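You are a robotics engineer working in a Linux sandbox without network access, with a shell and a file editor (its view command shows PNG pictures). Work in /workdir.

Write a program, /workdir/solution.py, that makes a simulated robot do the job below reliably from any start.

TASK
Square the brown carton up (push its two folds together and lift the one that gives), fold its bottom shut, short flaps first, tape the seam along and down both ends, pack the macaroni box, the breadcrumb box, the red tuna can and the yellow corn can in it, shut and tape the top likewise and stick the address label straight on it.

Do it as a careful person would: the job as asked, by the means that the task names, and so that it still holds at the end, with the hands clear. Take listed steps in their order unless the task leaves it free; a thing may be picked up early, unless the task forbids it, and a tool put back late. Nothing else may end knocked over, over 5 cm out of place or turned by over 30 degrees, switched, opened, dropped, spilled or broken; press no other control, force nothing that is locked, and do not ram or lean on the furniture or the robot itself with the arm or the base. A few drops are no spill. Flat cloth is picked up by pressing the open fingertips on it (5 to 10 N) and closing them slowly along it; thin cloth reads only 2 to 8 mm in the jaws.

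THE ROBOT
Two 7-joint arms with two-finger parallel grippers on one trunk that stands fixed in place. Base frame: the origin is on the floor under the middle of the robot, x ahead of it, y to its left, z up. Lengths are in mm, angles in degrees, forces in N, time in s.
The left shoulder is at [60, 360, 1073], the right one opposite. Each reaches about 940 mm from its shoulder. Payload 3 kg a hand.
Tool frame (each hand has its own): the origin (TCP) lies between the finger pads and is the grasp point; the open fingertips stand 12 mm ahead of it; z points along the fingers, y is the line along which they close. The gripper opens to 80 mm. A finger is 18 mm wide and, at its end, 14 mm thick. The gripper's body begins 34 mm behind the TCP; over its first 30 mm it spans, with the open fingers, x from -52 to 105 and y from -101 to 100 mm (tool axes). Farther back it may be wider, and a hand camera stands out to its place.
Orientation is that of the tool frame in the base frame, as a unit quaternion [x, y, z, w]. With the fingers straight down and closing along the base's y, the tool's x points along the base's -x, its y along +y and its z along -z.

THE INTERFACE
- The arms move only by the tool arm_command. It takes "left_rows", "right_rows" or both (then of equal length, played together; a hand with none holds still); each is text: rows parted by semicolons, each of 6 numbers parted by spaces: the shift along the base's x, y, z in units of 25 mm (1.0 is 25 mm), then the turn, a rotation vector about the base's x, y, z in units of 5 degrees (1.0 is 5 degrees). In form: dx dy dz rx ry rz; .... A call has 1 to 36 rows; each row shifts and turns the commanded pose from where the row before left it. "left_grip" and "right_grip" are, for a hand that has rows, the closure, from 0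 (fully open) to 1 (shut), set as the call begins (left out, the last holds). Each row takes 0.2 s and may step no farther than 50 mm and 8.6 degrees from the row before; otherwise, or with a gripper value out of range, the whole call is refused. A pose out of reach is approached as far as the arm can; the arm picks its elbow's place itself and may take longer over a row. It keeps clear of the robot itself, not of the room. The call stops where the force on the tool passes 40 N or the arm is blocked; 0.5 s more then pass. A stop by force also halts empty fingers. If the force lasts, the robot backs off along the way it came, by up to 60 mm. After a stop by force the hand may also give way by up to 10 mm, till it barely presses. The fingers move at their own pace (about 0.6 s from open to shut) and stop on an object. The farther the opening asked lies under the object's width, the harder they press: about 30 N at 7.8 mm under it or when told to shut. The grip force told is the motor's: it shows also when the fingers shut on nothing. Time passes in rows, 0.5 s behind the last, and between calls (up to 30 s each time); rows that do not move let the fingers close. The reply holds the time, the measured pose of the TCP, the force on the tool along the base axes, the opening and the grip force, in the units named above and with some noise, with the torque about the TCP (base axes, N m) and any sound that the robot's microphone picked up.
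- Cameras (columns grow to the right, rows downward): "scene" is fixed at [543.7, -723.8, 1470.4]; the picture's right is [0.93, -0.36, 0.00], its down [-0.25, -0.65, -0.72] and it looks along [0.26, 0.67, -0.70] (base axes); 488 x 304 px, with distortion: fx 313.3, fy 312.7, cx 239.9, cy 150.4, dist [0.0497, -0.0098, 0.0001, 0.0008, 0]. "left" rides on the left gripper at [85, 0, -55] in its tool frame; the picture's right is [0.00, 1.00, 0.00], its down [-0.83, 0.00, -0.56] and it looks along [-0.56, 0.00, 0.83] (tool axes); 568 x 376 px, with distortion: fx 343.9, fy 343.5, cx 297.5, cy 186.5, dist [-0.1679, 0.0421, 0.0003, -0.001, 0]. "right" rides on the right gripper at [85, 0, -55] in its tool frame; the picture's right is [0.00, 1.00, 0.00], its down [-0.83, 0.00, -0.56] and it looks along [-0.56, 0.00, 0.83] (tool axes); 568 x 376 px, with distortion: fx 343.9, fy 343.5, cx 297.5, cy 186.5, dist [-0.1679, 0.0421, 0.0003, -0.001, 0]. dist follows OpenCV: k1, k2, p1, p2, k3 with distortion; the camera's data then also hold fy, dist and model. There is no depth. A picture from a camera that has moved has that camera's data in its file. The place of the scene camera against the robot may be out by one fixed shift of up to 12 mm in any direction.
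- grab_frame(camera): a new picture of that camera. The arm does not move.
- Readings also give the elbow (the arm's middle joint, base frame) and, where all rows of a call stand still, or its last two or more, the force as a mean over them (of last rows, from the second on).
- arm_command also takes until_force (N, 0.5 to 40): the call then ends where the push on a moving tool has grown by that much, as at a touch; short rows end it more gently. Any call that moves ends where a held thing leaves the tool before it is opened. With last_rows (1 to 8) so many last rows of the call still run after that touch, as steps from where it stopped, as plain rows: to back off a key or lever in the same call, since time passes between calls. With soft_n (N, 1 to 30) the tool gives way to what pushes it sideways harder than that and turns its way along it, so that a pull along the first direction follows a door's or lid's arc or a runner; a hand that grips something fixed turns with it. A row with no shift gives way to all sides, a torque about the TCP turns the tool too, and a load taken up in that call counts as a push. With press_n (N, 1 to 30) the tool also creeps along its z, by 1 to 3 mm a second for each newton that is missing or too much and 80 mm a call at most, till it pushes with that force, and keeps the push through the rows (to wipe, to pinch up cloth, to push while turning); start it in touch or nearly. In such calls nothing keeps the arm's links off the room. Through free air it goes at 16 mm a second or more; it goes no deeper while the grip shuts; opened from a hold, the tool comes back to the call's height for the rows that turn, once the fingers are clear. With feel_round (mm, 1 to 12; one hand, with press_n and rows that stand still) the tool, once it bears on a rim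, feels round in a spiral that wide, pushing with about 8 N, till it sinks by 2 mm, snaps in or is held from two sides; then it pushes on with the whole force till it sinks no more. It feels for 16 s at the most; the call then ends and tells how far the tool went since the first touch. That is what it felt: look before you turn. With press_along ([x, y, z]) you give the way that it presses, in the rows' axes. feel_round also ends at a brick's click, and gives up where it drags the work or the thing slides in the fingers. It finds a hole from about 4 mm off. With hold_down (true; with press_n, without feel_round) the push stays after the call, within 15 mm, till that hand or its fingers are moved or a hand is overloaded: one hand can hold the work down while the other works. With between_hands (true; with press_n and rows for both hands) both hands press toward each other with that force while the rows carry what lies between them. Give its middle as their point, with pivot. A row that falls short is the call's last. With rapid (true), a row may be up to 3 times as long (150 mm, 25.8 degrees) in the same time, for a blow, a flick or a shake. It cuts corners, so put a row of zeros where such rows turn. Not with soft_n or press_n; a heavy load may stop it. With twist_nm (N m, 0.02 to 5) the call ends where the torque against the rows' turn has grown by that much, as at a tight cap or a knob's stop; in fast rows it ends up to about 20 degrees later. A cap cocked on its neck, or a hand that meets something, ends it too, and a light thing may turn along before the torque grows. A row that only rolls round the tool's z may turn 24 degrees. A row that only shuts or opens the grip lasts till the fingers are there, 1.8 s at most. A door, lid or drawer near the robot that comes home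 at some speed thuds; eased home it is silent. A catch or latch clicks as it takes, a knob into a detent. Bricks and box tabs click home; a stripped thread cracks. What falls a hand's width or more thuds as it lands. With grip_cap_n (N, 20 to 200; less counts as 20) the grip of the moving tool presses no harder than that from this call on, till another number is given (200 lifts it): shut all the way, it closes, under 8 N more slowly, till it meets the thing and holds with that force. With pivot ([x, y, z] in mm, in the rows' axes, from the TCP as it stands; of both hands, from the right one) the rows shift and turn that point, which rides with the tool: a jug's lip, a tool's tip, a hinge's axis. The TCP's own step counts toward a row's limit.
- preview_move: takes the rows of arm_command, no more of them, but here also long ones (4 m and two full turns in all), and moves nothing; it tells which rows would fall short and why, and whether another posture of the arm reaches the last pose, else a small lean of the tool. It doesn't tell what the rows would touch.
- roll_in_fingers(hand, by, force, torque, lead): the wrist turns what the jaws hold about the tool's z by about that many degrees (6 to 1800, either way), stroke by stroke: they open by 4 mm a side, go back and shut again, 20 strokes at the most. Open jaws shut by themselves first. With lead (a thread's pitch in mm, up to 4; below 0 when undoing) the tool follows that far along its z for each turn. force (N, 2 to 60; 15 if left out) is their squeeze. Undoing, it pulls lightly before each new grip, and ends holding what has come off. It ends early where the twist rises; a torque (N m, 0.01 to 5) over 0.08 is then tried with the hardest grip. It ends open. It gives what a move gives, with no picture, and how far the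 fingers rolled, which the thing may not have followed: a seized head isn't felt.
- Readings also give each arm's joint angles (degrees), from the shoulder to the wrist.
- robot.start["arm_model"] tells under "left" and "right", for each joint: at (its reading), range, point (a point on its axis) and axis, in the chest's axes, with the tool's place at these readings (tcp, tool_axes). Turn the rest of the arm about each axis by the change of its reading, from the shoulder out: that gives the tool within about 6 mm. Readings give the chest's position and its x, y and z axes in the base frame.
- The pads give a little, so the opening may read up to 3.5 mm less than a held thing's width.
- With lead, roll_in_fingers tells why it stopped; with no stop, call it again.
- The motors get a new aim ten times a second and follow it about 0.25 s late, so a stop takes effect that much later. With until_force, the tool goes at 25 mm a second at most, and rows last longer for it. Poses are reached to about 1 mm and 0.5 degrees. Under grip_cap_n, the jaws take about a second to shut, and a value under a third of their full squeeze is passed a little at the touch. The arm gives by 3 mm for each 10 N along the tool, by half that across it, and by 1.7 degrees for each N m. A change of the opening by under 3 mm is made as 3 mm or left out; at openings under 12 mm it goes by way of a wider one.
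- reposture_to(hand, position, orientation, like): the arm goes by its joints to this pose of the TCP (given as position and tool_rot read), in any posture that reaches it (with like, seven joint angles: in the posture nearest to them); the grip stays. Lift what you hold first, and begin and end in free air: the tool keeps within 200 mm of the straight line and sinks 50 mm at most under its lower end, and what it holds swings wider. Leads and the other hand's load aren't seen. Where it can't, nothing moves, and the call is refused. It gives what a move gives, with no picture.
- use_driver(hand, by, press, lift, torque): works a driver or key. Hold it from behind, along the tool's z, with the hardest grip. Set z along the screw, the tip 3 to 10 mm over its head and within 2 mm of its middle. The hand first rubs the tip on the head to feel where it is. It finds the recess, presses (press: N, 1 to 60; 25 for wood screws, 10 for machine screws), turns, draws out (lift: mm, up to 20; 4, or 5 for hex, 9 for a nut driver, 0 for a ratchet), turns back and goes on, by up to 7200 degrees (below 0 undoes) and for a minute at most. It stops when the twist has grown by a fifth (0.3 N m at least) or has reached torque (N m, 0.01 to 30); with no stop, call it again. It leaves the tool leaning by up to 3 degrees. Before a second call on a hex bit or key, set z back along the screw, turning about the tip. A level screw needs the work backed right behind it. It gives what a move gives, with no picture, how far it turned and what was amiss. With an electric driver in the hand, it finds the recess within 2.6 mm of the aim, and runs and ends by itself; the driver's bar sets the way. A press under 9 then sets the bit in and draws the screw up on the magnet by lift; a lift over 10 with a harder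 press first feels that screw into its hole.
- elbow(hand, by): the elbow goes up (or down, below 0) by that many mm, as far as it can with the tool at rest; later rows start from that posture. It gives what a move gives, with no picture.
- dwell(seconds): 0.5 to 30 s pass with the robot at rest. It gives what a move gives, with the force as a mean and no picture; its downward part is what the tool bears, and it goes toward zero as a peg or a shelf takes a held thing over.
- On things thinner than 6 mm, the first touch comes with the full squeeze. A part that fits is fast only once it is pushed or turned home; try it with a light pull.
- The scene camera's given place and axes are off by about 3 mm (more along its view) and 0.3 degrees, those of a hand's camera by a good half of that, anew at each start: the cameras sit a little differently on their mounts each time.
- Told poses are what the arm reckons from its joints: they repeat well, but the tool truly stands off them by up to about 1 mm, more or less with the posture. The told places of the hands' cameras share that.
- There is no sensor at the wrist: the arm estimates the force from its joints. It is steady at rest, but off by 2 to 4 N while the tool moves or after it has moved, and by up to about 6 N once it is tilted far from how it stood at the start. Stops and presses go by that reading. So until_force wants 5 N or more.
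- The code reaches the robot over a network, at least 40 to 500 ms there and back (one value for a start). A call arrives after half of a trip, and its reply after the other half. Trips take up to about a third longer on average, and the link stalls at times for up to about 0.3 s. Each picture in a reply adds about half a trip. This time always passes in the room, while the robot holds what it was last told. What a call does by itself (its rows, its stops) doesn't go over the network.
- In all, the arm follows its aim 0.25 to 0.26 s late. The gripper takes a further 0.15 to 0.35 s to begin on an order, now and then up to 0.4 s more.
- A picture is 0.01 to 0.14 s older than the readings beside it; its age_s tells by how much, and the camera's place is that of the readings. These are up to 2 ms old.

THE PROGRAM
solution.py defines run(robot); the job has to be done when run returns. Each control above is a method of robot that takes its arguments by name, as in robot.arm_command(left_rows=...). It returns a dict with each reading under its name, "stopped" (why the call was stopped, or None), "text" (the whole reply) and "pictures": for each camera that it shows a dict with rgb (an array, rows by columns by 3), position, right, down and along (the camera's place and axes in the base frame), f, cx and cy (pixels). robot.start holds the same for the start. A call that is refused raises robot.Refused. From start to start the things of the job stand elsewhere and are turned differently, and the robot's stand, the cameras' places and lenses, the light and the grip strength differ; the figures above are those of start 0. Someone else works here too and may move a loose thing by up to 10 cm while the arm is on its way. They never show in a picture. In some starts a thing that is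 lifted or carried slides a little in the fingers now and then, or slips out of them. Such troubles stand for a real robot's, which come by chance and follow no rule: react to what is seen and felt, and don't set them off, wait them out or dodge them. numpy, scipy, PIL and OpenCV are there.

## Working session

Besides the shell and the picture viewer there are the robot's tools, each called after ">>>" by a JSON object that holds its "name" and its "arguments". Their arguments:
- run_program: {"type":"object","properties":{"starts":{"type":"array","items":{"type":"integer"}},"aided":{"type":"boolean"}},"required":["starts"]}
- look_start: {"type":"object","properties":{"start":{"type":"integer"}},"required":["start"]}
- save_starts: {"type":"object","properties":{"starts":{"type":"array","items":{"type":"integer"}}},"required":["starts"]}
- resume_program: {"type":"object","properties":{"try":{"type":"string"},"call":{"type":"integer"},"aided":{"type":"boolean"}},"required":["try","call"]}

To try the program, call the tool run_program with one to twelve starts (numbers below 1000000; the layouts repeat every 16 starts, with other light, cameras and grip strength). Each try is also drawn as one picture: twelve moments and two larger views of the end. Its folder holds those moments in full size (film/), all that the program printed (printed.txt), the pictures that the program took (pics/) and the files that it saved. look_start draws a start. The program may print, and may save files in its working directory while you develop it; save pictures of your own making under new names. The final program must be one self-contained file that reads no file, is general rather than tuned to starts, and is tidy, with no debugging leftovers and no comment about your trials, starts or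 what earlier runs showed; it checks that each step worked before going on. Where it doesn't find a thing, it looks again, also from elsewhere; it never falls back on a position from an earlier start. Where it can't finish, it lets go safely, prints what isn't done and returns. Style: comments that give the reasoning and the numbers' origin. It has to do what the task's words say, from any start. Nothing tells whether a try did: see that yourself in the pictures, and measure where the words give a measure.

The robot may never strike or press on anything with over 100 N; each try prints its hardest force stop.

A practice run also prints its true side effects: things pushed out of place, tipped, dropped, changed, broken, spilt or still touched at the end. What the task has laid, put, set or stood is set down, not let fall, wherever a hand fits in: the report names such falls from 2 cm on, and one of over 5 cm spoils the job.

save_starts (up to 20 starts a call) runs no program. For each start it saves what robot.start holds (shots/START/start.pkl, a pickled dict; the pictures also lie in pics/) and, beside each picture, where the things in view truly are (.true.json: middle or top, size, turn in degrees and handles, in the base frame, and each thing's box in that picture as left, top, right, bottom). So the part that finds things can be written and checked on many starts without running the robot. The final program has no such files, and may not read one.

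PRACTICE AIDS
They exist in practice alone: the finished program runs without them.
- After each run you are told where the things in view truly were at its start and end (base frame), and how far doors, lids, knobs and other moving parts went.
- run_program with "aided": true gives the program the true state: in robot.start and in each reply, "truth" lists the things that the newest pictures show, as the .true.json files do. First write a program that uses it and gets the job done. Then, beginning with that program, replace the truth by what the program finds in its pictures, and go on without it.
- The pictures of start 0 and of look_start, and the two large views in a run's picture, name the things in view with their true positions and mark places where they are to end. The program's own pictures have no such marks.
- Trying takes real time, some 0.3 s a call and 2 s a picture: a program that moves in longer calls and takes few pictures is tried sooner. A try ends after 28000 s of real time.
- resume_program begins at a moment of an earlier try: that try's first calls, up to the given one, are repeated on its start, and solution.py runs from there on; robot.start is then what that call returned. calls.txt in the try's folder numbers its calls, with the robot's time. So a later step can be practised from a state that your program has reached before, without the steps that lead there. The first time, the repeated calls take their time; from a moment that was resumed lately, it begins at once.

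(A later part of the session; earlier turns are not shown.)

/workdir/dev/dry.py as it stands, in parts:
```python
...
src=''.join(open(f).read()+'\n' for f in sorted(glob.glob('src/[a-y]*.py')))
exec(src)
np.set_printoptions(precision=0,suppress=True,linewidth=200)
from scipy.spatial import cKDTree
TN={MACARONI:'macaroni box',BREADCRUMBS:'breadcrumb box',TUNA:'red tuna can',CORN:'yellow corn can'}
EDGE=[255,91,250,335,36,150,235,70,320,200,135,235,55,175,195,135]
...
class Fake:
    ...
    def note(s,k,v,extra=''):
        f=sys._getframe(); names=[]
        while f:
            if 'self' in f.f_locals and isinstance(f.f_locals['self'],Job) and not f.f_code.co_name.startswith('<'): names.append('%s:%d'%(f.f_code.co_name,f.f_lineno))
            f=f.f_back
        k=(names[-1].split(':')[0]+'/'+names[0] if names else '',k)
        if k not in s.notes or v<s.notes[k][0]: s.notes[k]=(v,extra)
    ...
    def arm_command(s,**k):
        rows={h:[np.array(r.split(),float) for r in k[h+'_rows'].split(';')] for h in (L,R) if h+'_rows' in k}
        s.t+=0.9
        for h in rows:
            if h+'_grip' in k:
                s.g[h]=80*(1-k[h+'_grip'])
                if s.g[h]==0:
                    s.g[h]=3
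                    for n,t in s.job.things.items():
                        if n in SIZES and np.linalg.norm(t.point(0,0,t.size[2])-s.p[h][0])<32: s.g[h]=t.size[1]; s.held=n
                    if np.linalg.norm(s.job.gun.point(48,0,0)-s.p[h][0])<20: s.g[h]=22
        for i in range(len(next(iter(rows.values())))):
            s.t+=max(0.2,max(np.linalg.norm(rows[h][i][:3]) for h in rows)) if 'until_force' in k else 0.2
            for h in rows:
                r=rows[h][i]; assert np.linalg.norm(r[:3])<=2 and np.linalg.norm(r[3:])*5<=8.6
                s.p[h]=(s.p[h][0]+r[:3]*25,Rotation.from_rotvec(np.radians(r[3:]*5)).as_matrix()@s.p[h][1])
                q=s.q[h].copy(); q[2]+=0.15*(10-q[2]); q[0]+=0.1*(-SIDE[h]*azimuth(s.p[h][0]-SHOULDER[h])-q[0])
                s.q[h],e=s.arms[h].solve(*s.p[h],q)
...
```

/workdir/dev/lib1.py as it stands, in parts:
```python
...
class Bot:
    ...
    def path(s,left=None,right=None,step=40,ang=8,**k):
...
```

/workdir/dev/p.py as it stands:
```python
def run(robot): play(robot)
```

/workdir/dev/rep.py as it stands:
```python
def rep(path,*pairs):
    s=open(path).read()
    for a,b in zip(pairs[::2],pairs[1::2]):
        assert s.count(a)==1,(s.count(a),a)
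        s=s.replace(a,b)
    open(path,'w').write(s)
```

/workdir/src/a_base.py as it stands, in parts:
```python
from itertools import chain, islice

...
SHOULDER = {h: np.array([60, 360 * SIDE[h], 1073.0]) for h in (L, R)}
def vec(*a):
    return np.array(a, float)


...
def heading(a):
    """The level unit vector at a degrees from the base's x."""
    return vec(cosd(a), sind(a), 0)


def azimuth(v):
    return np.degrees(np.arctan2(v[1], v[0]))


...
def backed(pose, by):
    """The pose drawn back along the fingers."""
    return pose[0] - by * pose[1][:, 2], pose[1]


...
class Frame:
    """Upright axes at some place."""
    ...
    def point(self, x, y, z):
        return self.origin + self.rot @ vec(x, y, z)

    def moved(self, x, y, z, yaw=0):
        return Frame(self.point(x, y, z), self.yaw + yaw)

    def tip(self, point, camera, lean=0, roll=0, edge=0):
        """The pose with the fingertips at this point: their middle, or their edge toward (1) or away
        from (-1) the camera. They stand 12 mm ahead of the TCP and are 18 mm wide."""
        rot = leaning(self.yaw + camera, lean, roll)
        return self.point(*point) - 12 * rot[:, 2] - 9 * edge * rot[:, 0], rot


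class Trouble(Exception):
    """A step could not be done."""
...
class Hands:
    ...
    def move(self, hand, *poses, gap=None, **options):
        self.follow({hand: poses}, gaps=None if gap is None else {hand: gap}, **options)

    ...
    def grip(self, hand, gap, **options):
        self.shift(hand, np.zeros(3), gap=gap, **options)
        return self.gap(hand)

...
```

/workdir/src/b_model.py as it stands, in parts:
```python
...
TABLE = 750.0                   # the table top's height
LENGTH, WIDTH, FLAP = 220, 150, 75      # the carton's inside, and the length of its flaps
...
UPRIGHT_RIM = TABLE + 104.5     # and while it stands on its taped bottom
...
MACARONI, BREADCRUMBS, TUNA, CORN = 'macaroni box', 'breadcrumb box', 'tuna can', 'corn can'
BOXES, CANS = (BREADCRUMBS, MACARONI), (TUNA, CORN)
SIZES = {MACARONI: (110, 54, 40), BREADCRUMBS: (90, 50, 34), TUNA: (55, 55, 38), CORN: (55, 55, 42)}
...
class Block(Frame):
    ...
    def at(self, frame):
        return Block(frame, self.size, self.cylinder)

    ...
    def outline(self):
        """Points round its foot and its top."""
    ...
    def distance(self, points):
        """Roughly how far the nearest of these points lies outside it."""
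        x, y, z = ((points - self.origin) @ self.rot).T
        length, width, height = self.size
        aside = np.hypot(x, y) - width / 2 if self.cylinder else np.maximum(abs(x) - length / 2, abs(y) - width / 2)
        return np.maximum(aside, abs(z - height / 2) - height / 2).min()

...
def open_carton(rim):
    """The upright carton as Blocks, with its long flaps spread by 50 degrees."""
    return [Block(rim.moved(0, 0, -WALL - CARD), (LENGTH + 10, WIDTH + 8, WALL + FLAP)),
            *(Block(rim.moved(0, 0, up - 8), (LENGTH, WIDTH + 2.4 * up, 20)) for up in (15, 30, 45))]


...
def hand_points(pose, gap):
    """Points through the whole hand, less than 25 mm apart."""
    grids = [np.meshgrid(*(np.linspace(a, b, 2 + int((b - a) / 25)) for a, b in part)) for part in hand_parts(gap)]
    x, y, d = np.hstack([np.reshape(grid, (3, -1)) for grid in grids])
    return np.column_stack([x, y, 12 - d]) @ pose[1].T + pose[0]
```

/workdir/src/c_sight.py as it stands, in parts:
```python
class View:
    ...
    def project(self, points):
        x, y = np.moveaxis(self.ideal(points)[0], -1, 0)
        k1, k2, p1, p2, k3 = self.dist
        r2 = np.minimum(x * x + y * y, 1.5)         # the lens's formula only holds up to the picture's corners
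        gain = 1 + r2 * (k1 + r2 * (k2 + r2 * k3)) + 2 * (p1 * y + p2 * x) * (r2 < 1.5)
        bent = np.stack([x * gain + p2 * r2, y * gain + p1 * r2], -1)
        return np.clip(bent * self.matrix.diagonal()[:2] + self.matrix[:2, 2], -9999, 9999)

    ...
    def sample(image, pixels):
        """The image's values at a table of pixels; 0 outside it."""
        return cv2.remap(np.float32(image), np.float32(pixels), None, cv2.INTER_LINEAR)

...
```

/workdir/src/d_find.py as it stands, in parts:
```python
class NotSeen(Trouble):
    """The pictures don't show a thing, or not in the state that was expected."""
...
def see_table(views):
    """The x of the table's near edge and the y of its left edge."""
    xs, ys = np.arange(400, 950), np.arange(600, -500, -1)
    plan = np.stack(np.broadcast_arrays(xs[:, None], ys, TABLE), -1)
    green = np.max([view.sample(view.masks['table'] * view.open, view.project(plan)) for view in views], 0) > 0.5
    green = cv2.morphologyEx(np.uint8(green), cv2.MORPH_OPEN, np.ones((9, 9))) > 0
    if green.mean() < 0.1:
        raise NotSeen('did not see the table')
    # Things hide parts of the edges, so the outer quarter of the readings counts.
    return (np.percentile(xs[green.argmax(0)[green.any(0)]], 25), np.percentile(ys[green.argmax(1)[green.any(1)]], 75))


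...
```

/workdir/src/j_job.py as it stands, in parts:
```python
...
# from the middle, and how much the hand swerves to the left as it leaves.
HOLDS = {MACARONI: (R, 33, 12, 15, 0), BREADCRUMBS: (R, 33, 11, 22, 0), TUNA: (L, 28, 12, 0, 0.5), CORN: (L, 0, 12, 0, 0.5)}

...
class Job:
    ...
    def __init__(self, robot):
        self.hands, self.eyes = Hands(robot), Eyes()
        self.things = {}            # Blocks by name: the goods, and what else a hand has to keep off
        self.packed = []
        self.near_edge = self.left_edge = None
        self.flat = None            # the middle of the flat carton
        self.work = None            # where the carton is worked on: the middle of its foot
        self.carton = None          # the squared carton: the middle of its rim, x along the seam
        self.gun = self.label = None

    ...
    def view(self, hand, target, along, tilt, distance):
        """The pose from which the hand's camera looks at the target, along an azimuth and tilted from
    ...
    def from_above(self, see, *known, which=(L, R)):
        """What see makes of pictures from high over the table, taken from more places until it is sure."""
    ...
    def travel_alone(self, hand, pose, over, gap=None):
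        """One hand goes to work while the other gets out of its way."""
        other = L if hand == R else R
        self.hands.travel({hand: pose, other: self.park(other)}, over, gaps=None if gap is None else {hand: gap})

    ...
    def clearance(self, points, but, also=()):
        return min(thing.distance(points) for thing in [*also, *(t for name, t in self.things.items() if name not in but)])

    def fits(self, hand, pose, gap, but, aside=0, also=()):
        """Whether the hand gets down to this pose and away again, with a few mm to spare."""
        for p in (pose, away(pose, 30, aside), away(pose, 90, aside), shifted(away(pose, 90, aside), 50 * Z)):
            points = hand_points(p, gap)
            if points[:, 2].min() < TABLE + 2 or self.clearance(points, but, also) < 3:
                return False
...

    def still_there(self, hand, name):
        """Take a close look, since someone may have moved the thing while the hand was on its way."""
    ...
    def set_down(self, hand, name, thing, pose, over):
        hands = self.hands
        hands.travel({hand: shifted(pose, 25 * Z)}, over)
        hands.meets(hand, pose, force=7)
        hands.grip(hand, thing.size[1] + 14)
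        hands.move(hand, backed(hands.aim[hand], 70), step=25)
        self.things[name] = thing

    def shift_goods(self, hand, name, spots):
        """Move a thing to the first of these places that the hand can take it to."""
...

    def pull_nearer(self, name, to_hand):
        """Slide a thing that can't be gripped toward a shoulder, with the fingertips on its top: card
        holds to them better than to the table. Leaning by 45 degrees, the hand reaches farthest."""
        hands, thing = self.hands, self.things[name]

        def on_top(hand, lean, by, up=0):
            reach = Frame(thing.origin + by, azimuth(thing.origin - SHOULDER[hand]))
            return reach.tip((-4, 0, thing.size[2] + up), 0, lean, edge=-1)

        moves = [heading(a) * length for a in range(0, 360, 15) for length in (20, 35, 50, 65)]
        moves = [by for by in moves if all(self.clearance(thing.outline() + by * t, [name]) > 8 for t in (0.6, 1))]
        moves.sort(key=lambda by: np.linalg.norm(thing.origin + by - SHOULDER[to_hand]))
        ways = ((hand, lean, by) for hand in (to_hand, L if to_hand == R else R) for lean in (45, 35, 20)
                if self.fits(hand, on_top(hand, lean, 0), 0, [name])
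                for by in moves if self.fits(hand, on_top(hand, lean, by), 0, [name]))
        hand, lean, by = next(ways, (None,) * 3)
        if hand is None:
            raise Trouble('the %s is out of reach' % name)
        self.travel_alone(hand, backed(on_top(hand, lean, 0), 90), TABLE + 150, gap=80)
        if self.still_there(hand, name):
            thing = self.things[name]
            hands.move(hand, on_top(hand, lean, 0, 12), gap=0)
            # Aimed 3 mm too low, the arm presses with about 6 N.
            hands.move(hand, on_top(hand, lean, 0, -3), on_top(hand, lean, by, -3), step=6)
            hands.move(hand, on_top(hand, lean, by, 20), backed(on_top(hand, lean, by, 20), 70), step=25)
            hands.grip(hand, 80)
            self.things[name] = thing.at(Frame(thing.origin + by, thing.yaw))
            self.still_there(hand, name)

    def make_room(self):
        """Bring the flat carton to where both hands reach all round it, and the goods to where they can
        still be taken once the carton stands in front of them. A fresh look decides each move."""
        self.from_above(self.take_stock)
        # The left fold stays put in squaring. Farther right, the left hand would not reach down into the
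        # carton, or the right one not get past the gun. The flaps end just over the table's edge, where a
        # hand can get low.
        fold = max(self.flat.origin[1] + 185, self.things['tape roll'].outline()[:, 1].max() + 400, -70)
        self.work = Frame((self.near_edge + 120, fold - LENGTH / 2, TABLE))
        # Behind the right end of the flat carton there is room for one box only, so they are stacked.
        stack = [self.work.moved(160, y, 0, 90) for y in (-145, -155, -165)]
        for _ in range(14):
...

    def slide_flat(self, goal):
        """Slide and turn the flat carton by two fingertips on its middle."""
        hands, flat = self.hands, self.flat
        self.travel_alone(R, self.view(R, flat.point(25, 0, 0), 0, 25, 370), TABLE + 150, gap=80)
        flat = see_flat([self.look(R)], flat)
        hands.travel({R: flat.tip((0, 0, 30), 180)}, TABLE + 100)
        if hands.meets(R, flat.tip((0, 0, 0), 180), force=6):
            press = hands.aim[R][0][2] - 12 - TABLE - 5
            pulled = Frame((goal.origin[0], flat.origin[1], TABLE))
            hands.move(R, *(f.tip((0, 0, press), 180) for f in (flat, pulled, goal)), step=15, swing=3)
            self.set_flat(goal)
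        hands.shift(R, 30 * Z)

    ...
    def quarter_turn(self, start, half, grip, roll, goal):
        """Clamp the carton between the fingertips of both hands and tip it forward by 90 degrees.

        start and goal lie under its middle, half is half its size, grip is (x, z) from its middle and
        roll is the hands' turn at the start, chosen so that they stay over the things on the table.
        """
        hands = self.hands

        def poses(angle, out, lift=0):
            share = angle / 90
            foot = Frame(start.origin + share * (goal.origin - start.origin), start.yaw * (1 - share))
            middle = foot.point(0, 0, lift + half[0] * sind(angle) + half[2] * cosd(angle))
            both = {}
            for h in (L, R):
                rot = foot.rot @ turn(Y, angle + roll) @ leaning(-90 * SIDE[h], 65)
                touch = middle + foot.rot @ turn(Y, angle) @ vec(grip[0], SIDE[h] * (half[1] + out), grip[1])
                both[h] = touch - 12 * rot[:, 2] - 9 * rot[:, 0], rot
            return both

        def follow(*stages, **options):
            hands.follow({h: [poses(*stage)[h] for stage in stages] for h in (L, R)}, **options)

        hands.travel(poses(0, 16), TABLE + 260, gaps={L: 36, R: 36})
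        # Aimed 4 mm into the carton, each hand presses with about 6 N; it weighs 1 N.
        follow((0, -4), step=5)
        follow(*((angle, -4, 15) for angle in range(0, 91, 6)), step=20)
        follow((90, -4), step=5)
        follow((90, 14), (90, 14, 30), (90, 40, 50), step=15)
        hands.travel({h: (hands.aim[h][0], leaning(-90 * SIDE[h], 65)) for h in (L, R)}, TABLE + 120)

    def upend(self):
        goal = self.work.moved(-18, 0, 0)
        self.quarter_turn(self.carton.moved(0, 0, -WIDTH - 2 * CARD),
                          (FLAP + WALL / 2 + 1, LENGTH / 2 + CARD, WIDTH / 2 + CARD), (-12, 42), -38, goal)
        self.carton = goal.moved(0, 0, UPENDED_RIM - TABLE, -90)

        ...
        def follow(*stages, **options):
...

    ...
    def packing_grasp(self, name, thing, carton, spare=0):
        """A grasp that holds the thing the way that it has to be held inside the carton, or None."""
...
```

View /tmp/m.png

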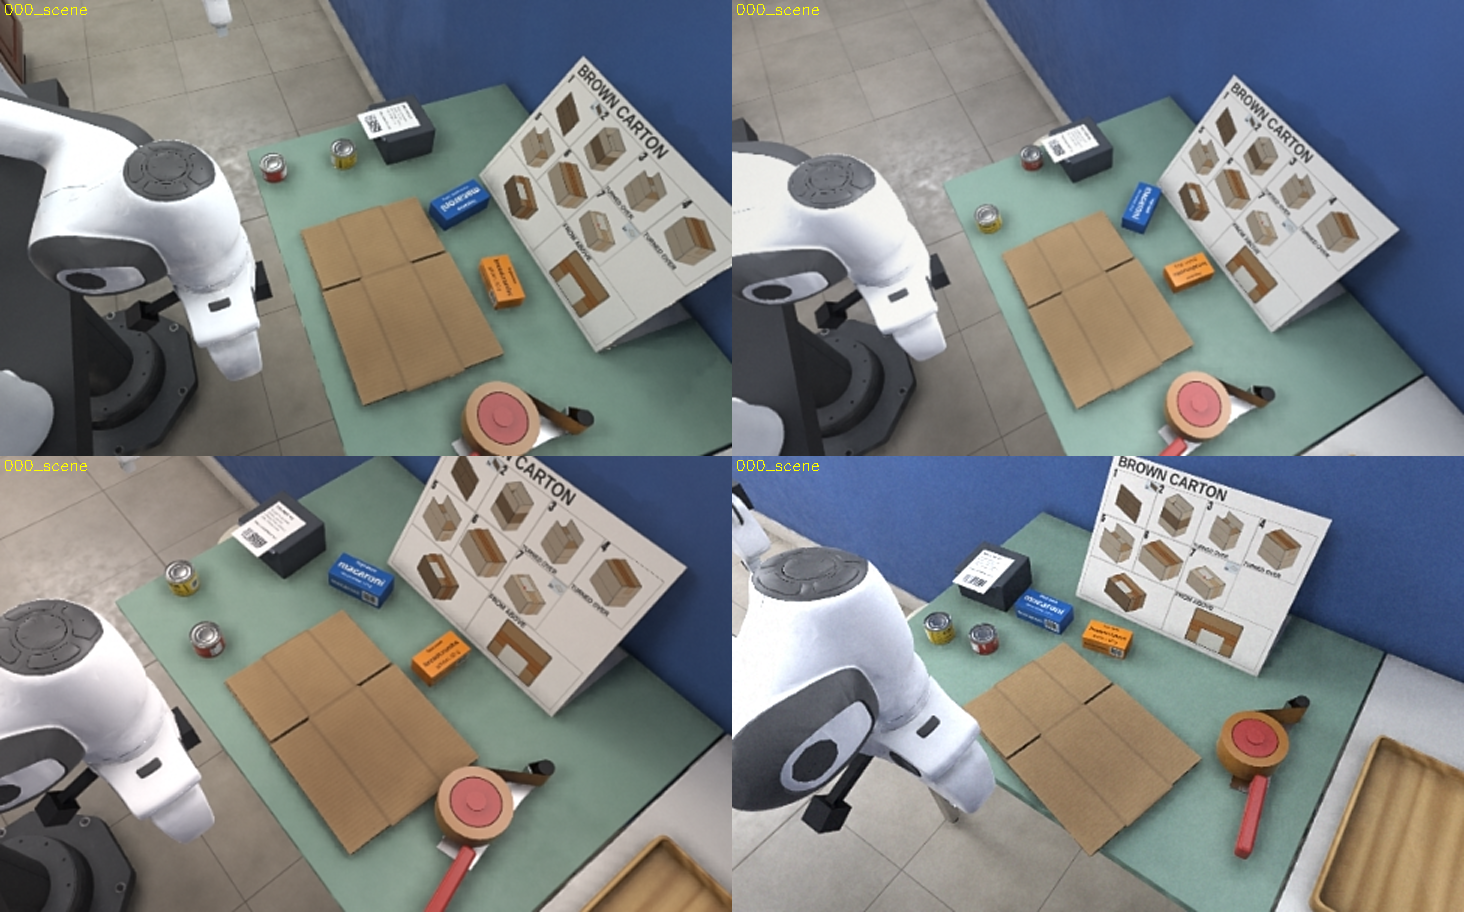

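```bash
cd /workdir && cat > /tmp/e.py <<'EOF'
import sys; sys.path.insert(0,'dev')
from rep import rep
s=open('src/j_job.py').read()
a=s.index("    def pull_nearer("); b=s.index("    def slide_flat(")
s=s[:a]+'''    def pull_nearer(self, name, to_hand):
        """Slide a thing that can't be gripped toward a shoulder, with the fingertips on its top: card
        holds to them better than to the table. Leaning by 45 degrees, the hand reaches farthest."""
        hands, thing = self.hands, self.things[name]

        def on_top(hand, along, swerve, lean, by=0, up=0):
            reach = Frame(thing.point(along, 0, 0) + by, azimuth(thing.origin - SHOULDER[hand]) + swerve)
            return reach.tip((-4, 0, thing.size[2] + up), 0, lean, edge=-1)

        moves = [heading(a) * length for a in range(0, 360, 15) for length in (20, 35, 50, 65)]
        moves = [by for by in moves if all(self.clearance(thing.outline() + by * t, [name]) > 8 for t in (0.6, 1))]
        moves.sort(key=lambda by: np.linalg.norm(thing.origin + by - SHOULDER[to_hand]))
        touches = product((to_hand, L if to_hand == R else R), (0,) if thing.cylinder else (0, -20, 20),
                          (0, -20, 20, -40, 40), (45, 35, 20))
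        ways = ((touch, by) for touch in touches if self.fits(touch[0], on_top(*touch), 0, [name])
                for by in moves[:20] if self.fits(touch[0], on_top(*touch, by), 0, [name]))
        touch, by = next(ways, (None, None))
        if touch is None:
            raise Trouble('the %s is out of reach' % name)
        hand = touch[0]
        self.travel_alone(hand, backed(on_top(*touch), 90), TABLE + 150, gap=80)
        if self.still_there(hand, name):
            thing = self.things[name]
            hands.move(hand, on_top(*touch, 0, 12), gap=0)
            # Aimed 3 mm too low, the arm presses with about 6 N.
            hands.move(hand, on_top(*touch, 0, -3), on_top(*touch, by, -3), step=6)
            self.things[name] = thing.at(Frame(thing.origin + by, thing.yaw))
            hands.move(hand, on_top(*touch, by, 20), backed(on_top(*touch, by, 20), 70), step=25)
            hands.grip(hand, 80)
            self.still_there(hand, name)

    def make_room(self):
        """Bring the flat carton to where both hands reach all round it, and the goods to where they can
        still be taken once the carton stands in front of them. A fresh look decides each move."""
        self.from_above(self.take_stock)
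        # The left fold stays put in squaring. Farther right, the left hand would not reach it, or the right
        # one not get past the gun. The flaps end just over the table's edge, where a hand can get low.
        fold = max(self.flat.origin[1] + 185, self.things['tape roll'].outline()[:, 1].max() + 415, -160)
        self.fold = Frame((self.near_edge + 120, fold, TABLE))
        # Later the left hand has to reach down into the carton, and the cans need table beside it.
        self.work = Frame((self.near_edge + 120, max(fold - LENGTH / 2, min(-175, self.left_edge - 230)), TABLE))
        # Behind the right end of the flat carton there is room for one box only, so they are stacked.
        stack = [self.work.moved(160, y, 0, 90) for y in (-145, -155, -165)]
        for _ in range(14):
            cans = [name for name in CANS if not self.stands_well(name, self.things[name], 0)]
            beside = [self.things[name] for name in BOXES if self.things[name].origin[0] < stack[0].origin[0] - 10]
            left = min([fold] + [box.outline()[:, 1].min() - 10 for box in beside if box.origin[1] > self.flat.origin[1]])
            goal = Frame((self.work.origin[0], left - 185, TABLE))
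            lower, upper = (self.things[name] for name in BOXES)
            if cans:
                self.shift_can(cans)
            elif np.linalg.norm(self.flat.origin - goal.origin) > 6 or abs(self.flat.yaw) > 2.5:
                self.slide_flat(goal)
            elif np.linalg.norm(lower.origin - stack[1].origin) > 20:
                self.shift_goods(R, BREADCRUMBS, stack)
            elif upper.origin[2] < TABLE + 10:
                self.shift_goods(R, MACARONI, [lower.moved(0, 0, lower.size[2])])
            else:
                return
            self.from_above(self.take_stock)
        raise Trouble('the things would not stay in their places')

    def stands_well(self, name, can, spare):
        """Whether a can is clear of the wall that swings over the left fold in squaring and of the hand
        that pushes there, and can be taken for packing once the carton stands beside it."""
        carton = open_carton(self.work.moved(0, 0, UPRIGHT_RIM - TABLE))
        return (can.origin[1] > self.work.origin[1] + LENGTH / 2 + 80 + spare and
                can.distance(hand_points(self.fold.tip((-8, 0, 1), 90, -1.5, edge=-1), 48)) > 4 and
                bool(self.packing_grasp(name, can, carton, 6 + spare)))

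    def shift_can(self, names):
        """Move one of these cans to a good place, the best about 130 mm left of the carton. Only the
        tuna can is low enough to stand under the left hand's camera, so it leaves the front to the corn."""
        grid = [Frame((x, y, TABLE)) for x in self.near_edge + np.arange(38, 220, 15)
                for y in np.arange(self.left_edge - 32, self.work.origin[1] + 190, -10)]
        for name in sorted(names, key=lambda name: -self.things[name].origin[1]):
            best = vec(self.near_edge + (128 if name == TUNA else 38), self.work.origin[1] + LENGTH / 2 + 130, TABLE)
            grid.sort(key=lambda spot: np.linalg.norm((spot.origin - best) * (1, 2, 0)))
            free = (spot for spot in grid if self.clearance(spot.point(0, 0, 20)[None], [name, 'carton']) > 58)
            spots = list(islice((spot for spot in free if self.stands_well(name, self.things[name].at(spot), 6)), 8))
            if spots:
                return self.shift_goods(L, name, spots)
        raise Trouble('there is no room for the ' + names[0])

'''+s[b:]
open('src/j_job.py','w').write(s)
rep('src/j_job.py',"""        hands.grip(hand, thing.size[1] + 14)
        hands.move(hand, backed(hands.aim[hand], 70), step=25)
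        self.things[name] = thing
""","""        hands.grip(hand, thing.size[1] + 14)
        self.things[name] = thing
        hands.move(hand, backed(hands.aim[hand], 70), step=25)
""","""        self.work = None            # where the carton is worked on: the middle of its foot
""","""        self.fold = None            # where its left fold is to lie for squaring
        self.work = None            # where the carton is worked on from then on: the middle of its foot
""","CORN: (L, 0, 12, 0, 0.5)","CORN: (L, 10, 12, 0, 0.5)")
rep('src/a_base.py',"from itertools import chain, islice","from itertools import chain, islice, product")
rep('src/d_find.py',"""    green = np.max([view.sample(view.masks['table'] * view.open, view.project(plan)) for view in views], 0) > 0.5
    green = cv2.morphologyEx(np.uint8(green), cv2.MORPH_OPEN, np.ones((9, 9))) > 0
    if green.mean() < 0.1:
        raise NotSeen('did not see the table')
    # Things hide parts of the edges, so the outer quarter of the readings counts.
    return (np.percentile(xs[green.argmax(0)[green.any(0)]], 25), np.percentile(ys[green.argmax(1)[green.any(1)]], 75))
""","""
    def green(view):
        seen = view.sample(view.masks['table'] * view.open, view.project(plan)) > 0.5
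        return cv2.morphologyEx(np.uint8(seen), cv2.MORPH_OPEN, np.ones((9, 9))) > 0

    # The camera that is farthest ahead sees least of the table's front, which has the same colour.
    near, left = (green(max(views, key=lambda view: view.position[axis])) for axis in (0, 1))
    if min(near.mean(), left.mean()) < 0.03:
        raise NotSeen('did not see the table')
    # Things hide parts of the edges, so the outer quarter of the readings counts.
    return np.percentile(xs[near.argmax(0)[near.any(0)]], 25), np.percentile(ys[left.argmax(1)[left.any(1)]], 75)
""")
rep('dev/dry.py',"'%s:%d'%(f.f_code.co_name,f.f_lineno))","'%s:%d'%(f.f_code.co_name,f.f_lineno-OFF))","exec(src)\n","exec(src)\nOFF=src[:src.index('# How the goods are held')].count('\\n')\n",
"if np.linalg.norm(t.point(0,0,t.size[2])-s.p[h][0])<32: s.g[h]=t.size[1]; s.held=n".replace("if np","if n in SIZES and np"),"if n in SIZES and np.linalg.norm(t.point(0,0,t.size[2])-s.p[h][0])<32 and s.p[h][0][2]-12<t.origin[2]+t.size[2]: s.g[h]=t.size[1]; s.held=n")
EOF
python3 /tmp/e.py; (python3 dev/dry.py 0 1 2 3 4 5 6 7 > /tmp/d1 2>&1 & python3 dev/dry.py 8 9 10 11 12 13 14 15 > /tmp/d2 2>&1; wait); cat /tmp/d1 /tmp/d2 | sed 's/pick maca \[90. 33.  0. 12. 15.\]; pick brea \[90. 33.  0. 11. 22.\];/../; s/  */ /g' | cut -c1-330
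```

```text
layout 0 t782 322 68 work [ 668. -130.] pick corn [180. 0. 0. 20.]; slide [-47. 2.] y-2 ; pull brea >[ 844. -326.]; pick brea [-114. 0. 0. 16.]; pick maca [358. 35. 0. 19.]; .. pick tuna [270 28 0 12 0]; pick corn [270 10 0 12 0]
layout 1 t802 336 72 work [ 668. -175.] pick tuna [90. 0. 0. 18.]; pick corn [180. 0. 0. 20.]; slide [-55. 5.] y0 ; pull brea >[ 844. -411.]; pick brea [-99. 0. 0. 16.]; pick maca [12. 24. 0. 19.]; .. pick tuna [270 28 0 12 0]; pick corn [270 10 0 12 0]
layout 2 t745 300 62 work [ 668. -138.] slide [-41. 0.] y16 {'maca': 1}; pick brea [330. 35. 5. 16.]; pick maca [183. 0. 0. 19.]; .. pick tuna [270 28 0 12 0]; pick corn [285 10 0 12 0]
 pack_corn/pick:156 left near feeder 4 [762. 116. 792.]
layout 3 t786 323 68 work [668. -23.] slide [-55. 2.] y0 ; pull brea >[ 865. -211.]; pull brea >[ 831. -220.]; pick brea [-89. 0. 0. 16.]; pull maca >[847. -9.]; pick maca [79. 35. -5. 19.]; .. pick tuna [285 28 0 12 0]; pick corn [270 10 0 12 0]
 pack_tuna/pick:156 left near feeder 3 [688. 279. 787.]
layout 4 t793 329 70 work [ 668. -194.] pick tuna [ 0. 24. 0. 18.]; pick corn [90. 0. 0. 20.]; slide [-55. 52.] y0 ; pick brea [355. 24. -5. 16.]; pick maca [38. 35. -5. 19.]; .. pick tuna [270 28 0 12 0]; pick corn [225 10 0 12 0]
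 make_room/set_down:168 left near tuna can 3 [676. 1. 781.]
 make_room/set_down:167 right near macaroni box 4 [ 829. -336. 779.]
 make_room/set_down:168 right near macaroni box 4 [ 829. -336. 779.]
layout 5 t799 330 70 work [ 668. -175.] pick tuna [180. 0. 0. 18.]; slide [-55. 2.] y0 ; pull brea >[ 874. -292.]; pick brea [-68. 12. 5. 16.]; pull maca >[ 863. -142.]; pick maca [51. 24. 0. 19.]; .. pick tuna [315 28 0 12 0]; pick corn [270 10 0 12 0]
 make_room/pull_nearer:228 right near macaroni box -3 [ 867. -138. 802.]
layout 6 t773 310 64 work [ 668. -128.] slide [-15. 0.] y17 ; pick brea [ 9. 24. 5. 16.]; pull maca >[ 861. -165.]; pick maca [75. 24. 0. 19.]; .. pick tuna [330 28 0 12 0]; pick corn [270 10 0 12 0]
 make_room/set_down:168 right near breadcrumb box 1 [ 829. -276. 779.]
 FAILED make room for the carton there is no room for the tuna can
layout 7 t2 3 2 work [ 668. -175.] 
layout 8 t831 346 74 work [668. -46.] pick tuna [90. 0. 0. 18.]; pick corn [-30. 35. 0. 20.]; slide [-33. 2.] y-4 ; pick brea [ 9. 24. 5. 16.]; pull maca >[ 865. -101.]; pull maca >[860. -82.]; pick maca [354. 24. 0. 19.]; .. pick tuna [345 28 0 12 0]; pick corn [285 10 0 12 0]
 make_room/pick:156 left near feeder 3 [649. 137. 782.]
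 make_room/pick:157 left near feeder 3 [649. 137. 790.]
 make_room/set_down:168 left near tuna can -14 [646. 198. 782.]
 upend/quarter_turn:370 left near feeder 2 [690. 79. 897.]
 upend/quarter_turn:371 left near feeder -8 [690. 97. 887.]
 pack_corn/pick:156 left near feeder 4 [586. 269. 792.]
layout 9 t783 321 68 work [ 668. -175.] pick tuna [60. 0. 0. 18.]; slide [-55. 37.] y0 {'brea': 2}; pick brea [-27. 12. 5. 16.]; pull maca >[ 852. -188.]; pick maca [-85. 0. 5. 19.]; .. pick tuna [285 28 0 12 0]; pick corn [270 10 0 12 0]
 make_room/set_down:168 right near breadcrumb box -7 [ 829. -321. 780.]
 square_up/square_up:321 left near corn can 2 [660. -52. 763.]
layout 10 t800 336 72 work [ 668. -173.] pick tuna [60. 0. 0. 18.]; pick corn [90. 0. 0. 20.]; slide [-55. 2.] y0 ; pick brea [ 2. 24. 5. 16.]; pull maca >[ 855. -117.]; pick maca [-87. 0. 10. 19.]; .. pick tuna [270 28 0 12 0]; pick corn [270 10 0 12 0]
 make_room/pick:156 right near macaroni box 4 [ 913. -216. 779.]
layout 11 t761 307 64 work [ 668. -123.] slide [-55. 2.] y0 ; pick brea [325. 35. 5. 16.]; pull maca >[ 871. -144.]; pick maca [342. 24. 0. 19.]; .. pick tuna [270 28 0 12 0]; pick corn [270 10 0 12 0]
 FAILED make room for the carton there is no room for the tuna can
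layout 12 t2 3 2 work [ 668. -175.] 
layout 13 t797 330 70 work [ 668. -144.] pick corn [90. 0. 0. 20.]; slide [-57. 41.] y-5 {'tape': 0}; pull brea >[ 838. -262.]; pick brea [75. 0. 0. 16.]; pull maca >[847. -99.]; pick maca [84. 35. 0. 19.]; .. pick tuna [270 28 0 12 0]; pick corn [270 10 0 12 0]
layout 14 t780 322 68 work [ 668. -175.] pick corn [90. 0. 0. 20.]; slide [-55. 2.] y0 ; pick brea [296. 24. 5. 16.]; pull maca >[ 837. -211.]; pick maca [89. 0. 0. 19.]; .. pick tuna [270 28 0 12 0]; pick corn [285 10 0 12 0]
 make_room/set_down:168 right near breadcrumb box 2 [ 829. -323. 779.]
 pack_corn/pick:156 left near feeder 4 [691. 54. 792.]
layout 15 t806 330 70 work [ 668. -175.] pick tuna [30. 12. 0. 18.]; slide [-24. 0.] y-15 ; pull brea >[ 840. -251.]; pick brea [-78. 0. 0. 16.]; pull maca >[ 832. -116.]; pick maca [94. 24. 0. 19.]; .. pick tuna [270 28 0 12 0]; pick corn [300 10 0 12 0]
 pack_corn/pick:156 left near feeder 4 [736. 48. 792.]
```

```bash
cd /workdir && cat > /tmp/e.py <<'EOF'
import sys; sys.path.insert(0,'dev')
from rep import rep
rep('src/j_job.py',"""        hands.grip(hand, thing.size[1] + 14)
        self.things[name] = thing
""","""        self.things[name] = thing
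        hands.grip(hand, thing.size[1] + 14)
""","""        for name in sorted(names, key=lambda name: -self.things[name].origin[1]):
""","""        for name in sorted(CANS, key=lambda name: (name not in names, -self.things[name].origin[1])):
""",'''        """Move one of these cans to a good place, the best about 130 mm left of the carton. Only the
        tuna can is low enough to stand under the left hand's camera, so it leaves the front to the corn."""''',
'''        """Move one of these cans, or else the other one, to a good place, the best about 130 mm left of the
        carton. Only the tuna can is low enough to stand under the left hand's camera, so it leaves the
        table's front to the corn."""''',
"follow((90, 14), (90, 14, 30), (90, 40, 50), step=15)","follow((90, 14), (90, 14, 45), (90, 40, 70), step=15)")
EOF
python3 /tmp/e.py; (python3 dev/dry.py 7 8 > /tmp/d1 2>&1 & python3 dev/dry.py 12 4 > /tmp/d2 2>&1; wait); cat /tmp/d1 /tmp/d2 | sed 's/pick maca \[90. 33.  0. 12. 15.\]; pick brea \[90. 33.  0. 11. 22.\];/../; s/  */ /g' | cut -c1-330; dev/b p.py
```

```text
layout 7 t807 336 72 work [ 668. -175.] pick corn [90. 0. 0. 20.]; pick tuna [90. 0. 0. 18.]; slide [-64. 44.] y-2 {'tape': 0}; pick brea [ 1. 24. -5. 16.]; pull maca >[ 861. -189.]; pick maca [-70. 12. 5. 19.]; .. pick tuna [300 28 0 12 0]; pick corn [270 10 0 12 0]
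 upend/quarter_turn:371 left near feeder 3 [690. -51. 887.]
 upend/quarter_turn:372 left near feeder 2 [690. -33. 887.]
 stand_upright/quarter_turn:372 left near feeder 3 [701. -68. 891.]
layout 8 t831 346 74 work [668. -46.] pick tuna [90. 0. 0. 18.]; pick corn [-30. 35. 0. 20.]; slide [-33. 2.] y-4 ; pick brea [ 9. 24. 5. 16.]; pull maca >[ 865. -101.]; pull maca >[860. -82.]; pick maca [354. 24. 0. 19.]; .. pick tuna [345 28 0 12 0]; pick corn [285 10 0 12 0]
 make_room/pick:156 left near feeder 3 [649. 137. 782.]
 make_room/pick:157 left near feeder 3 [649. 137. 790.]
 upend/quarter_turn:371 left near feeder 2 [690. 79. 897.]
 upend/quarter_turn:372 left near feeder -8 [690. 97. 887.]
 pack_corn/pick:156 left near feeder 4 [586. 269. 792.]
layout 12 t814 344 74 work [ 668. -175.] pick corn [90. 0. 0. 20.]; pick tuna [90. 0. 0. 18.]; slide [-65. 27.] y19 {'brea': 3}; pull brea >[ 862. -381.]; pick brea [51. 12. 0. 16.]; pull maca >[ 866. -209.]; pick maca [75. 24. 0. 19.]; .. pick tuna [270 28 0 12 0]; pick corn [225 10 0 12 0]
layout 4 t794 329 70 work [ 668. -194.] pick tuna [ 0. 24. 0. 18.]; pick corn [90. 0. 0. 20.]; slide [-55. 52.] y0 ; pick brea [355. 24. -5. 16.]; pick maca [38. 35. -5. 19.]; .. pick tuna [270 28 0 12 0]; pick corn [225 10 0 12 0]
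 make_room/set_down:167 right near macaroni box 4 [ 829. -336. 779.]
 make_room/set_down:169 right near macaroni box 4 [ 829. -336. 779.]
```

```bash
cd /workdir && sed -i 's/(-12, 42), -38, goal)/(-24, 42), -40, goal)/' src/j_job.py && (python3 dev/dry.py 7 > /tmp/d1 2>&1 & python3 dev/dry.py 8 > /tmp/d2 2>&1; wait); cat /tmp/d1 /tmp/d2 | grep -v ^layout; dev/b p.py
```

```text
     stand_upright/quarter_turn:372 left near feeder 3 [701. -68. 891.]
     make_room/pick:156 left near feeder 3 [649. 137. 782.]
     make_room/pick:157 left near feeder 3 [649. 137. 790.]
     upend/quarter_turn:372 left near feeder 1 [690.  97. 899.]
     pack_corn/pick:156 left near feeder 4 [586. 269. 792.]
```

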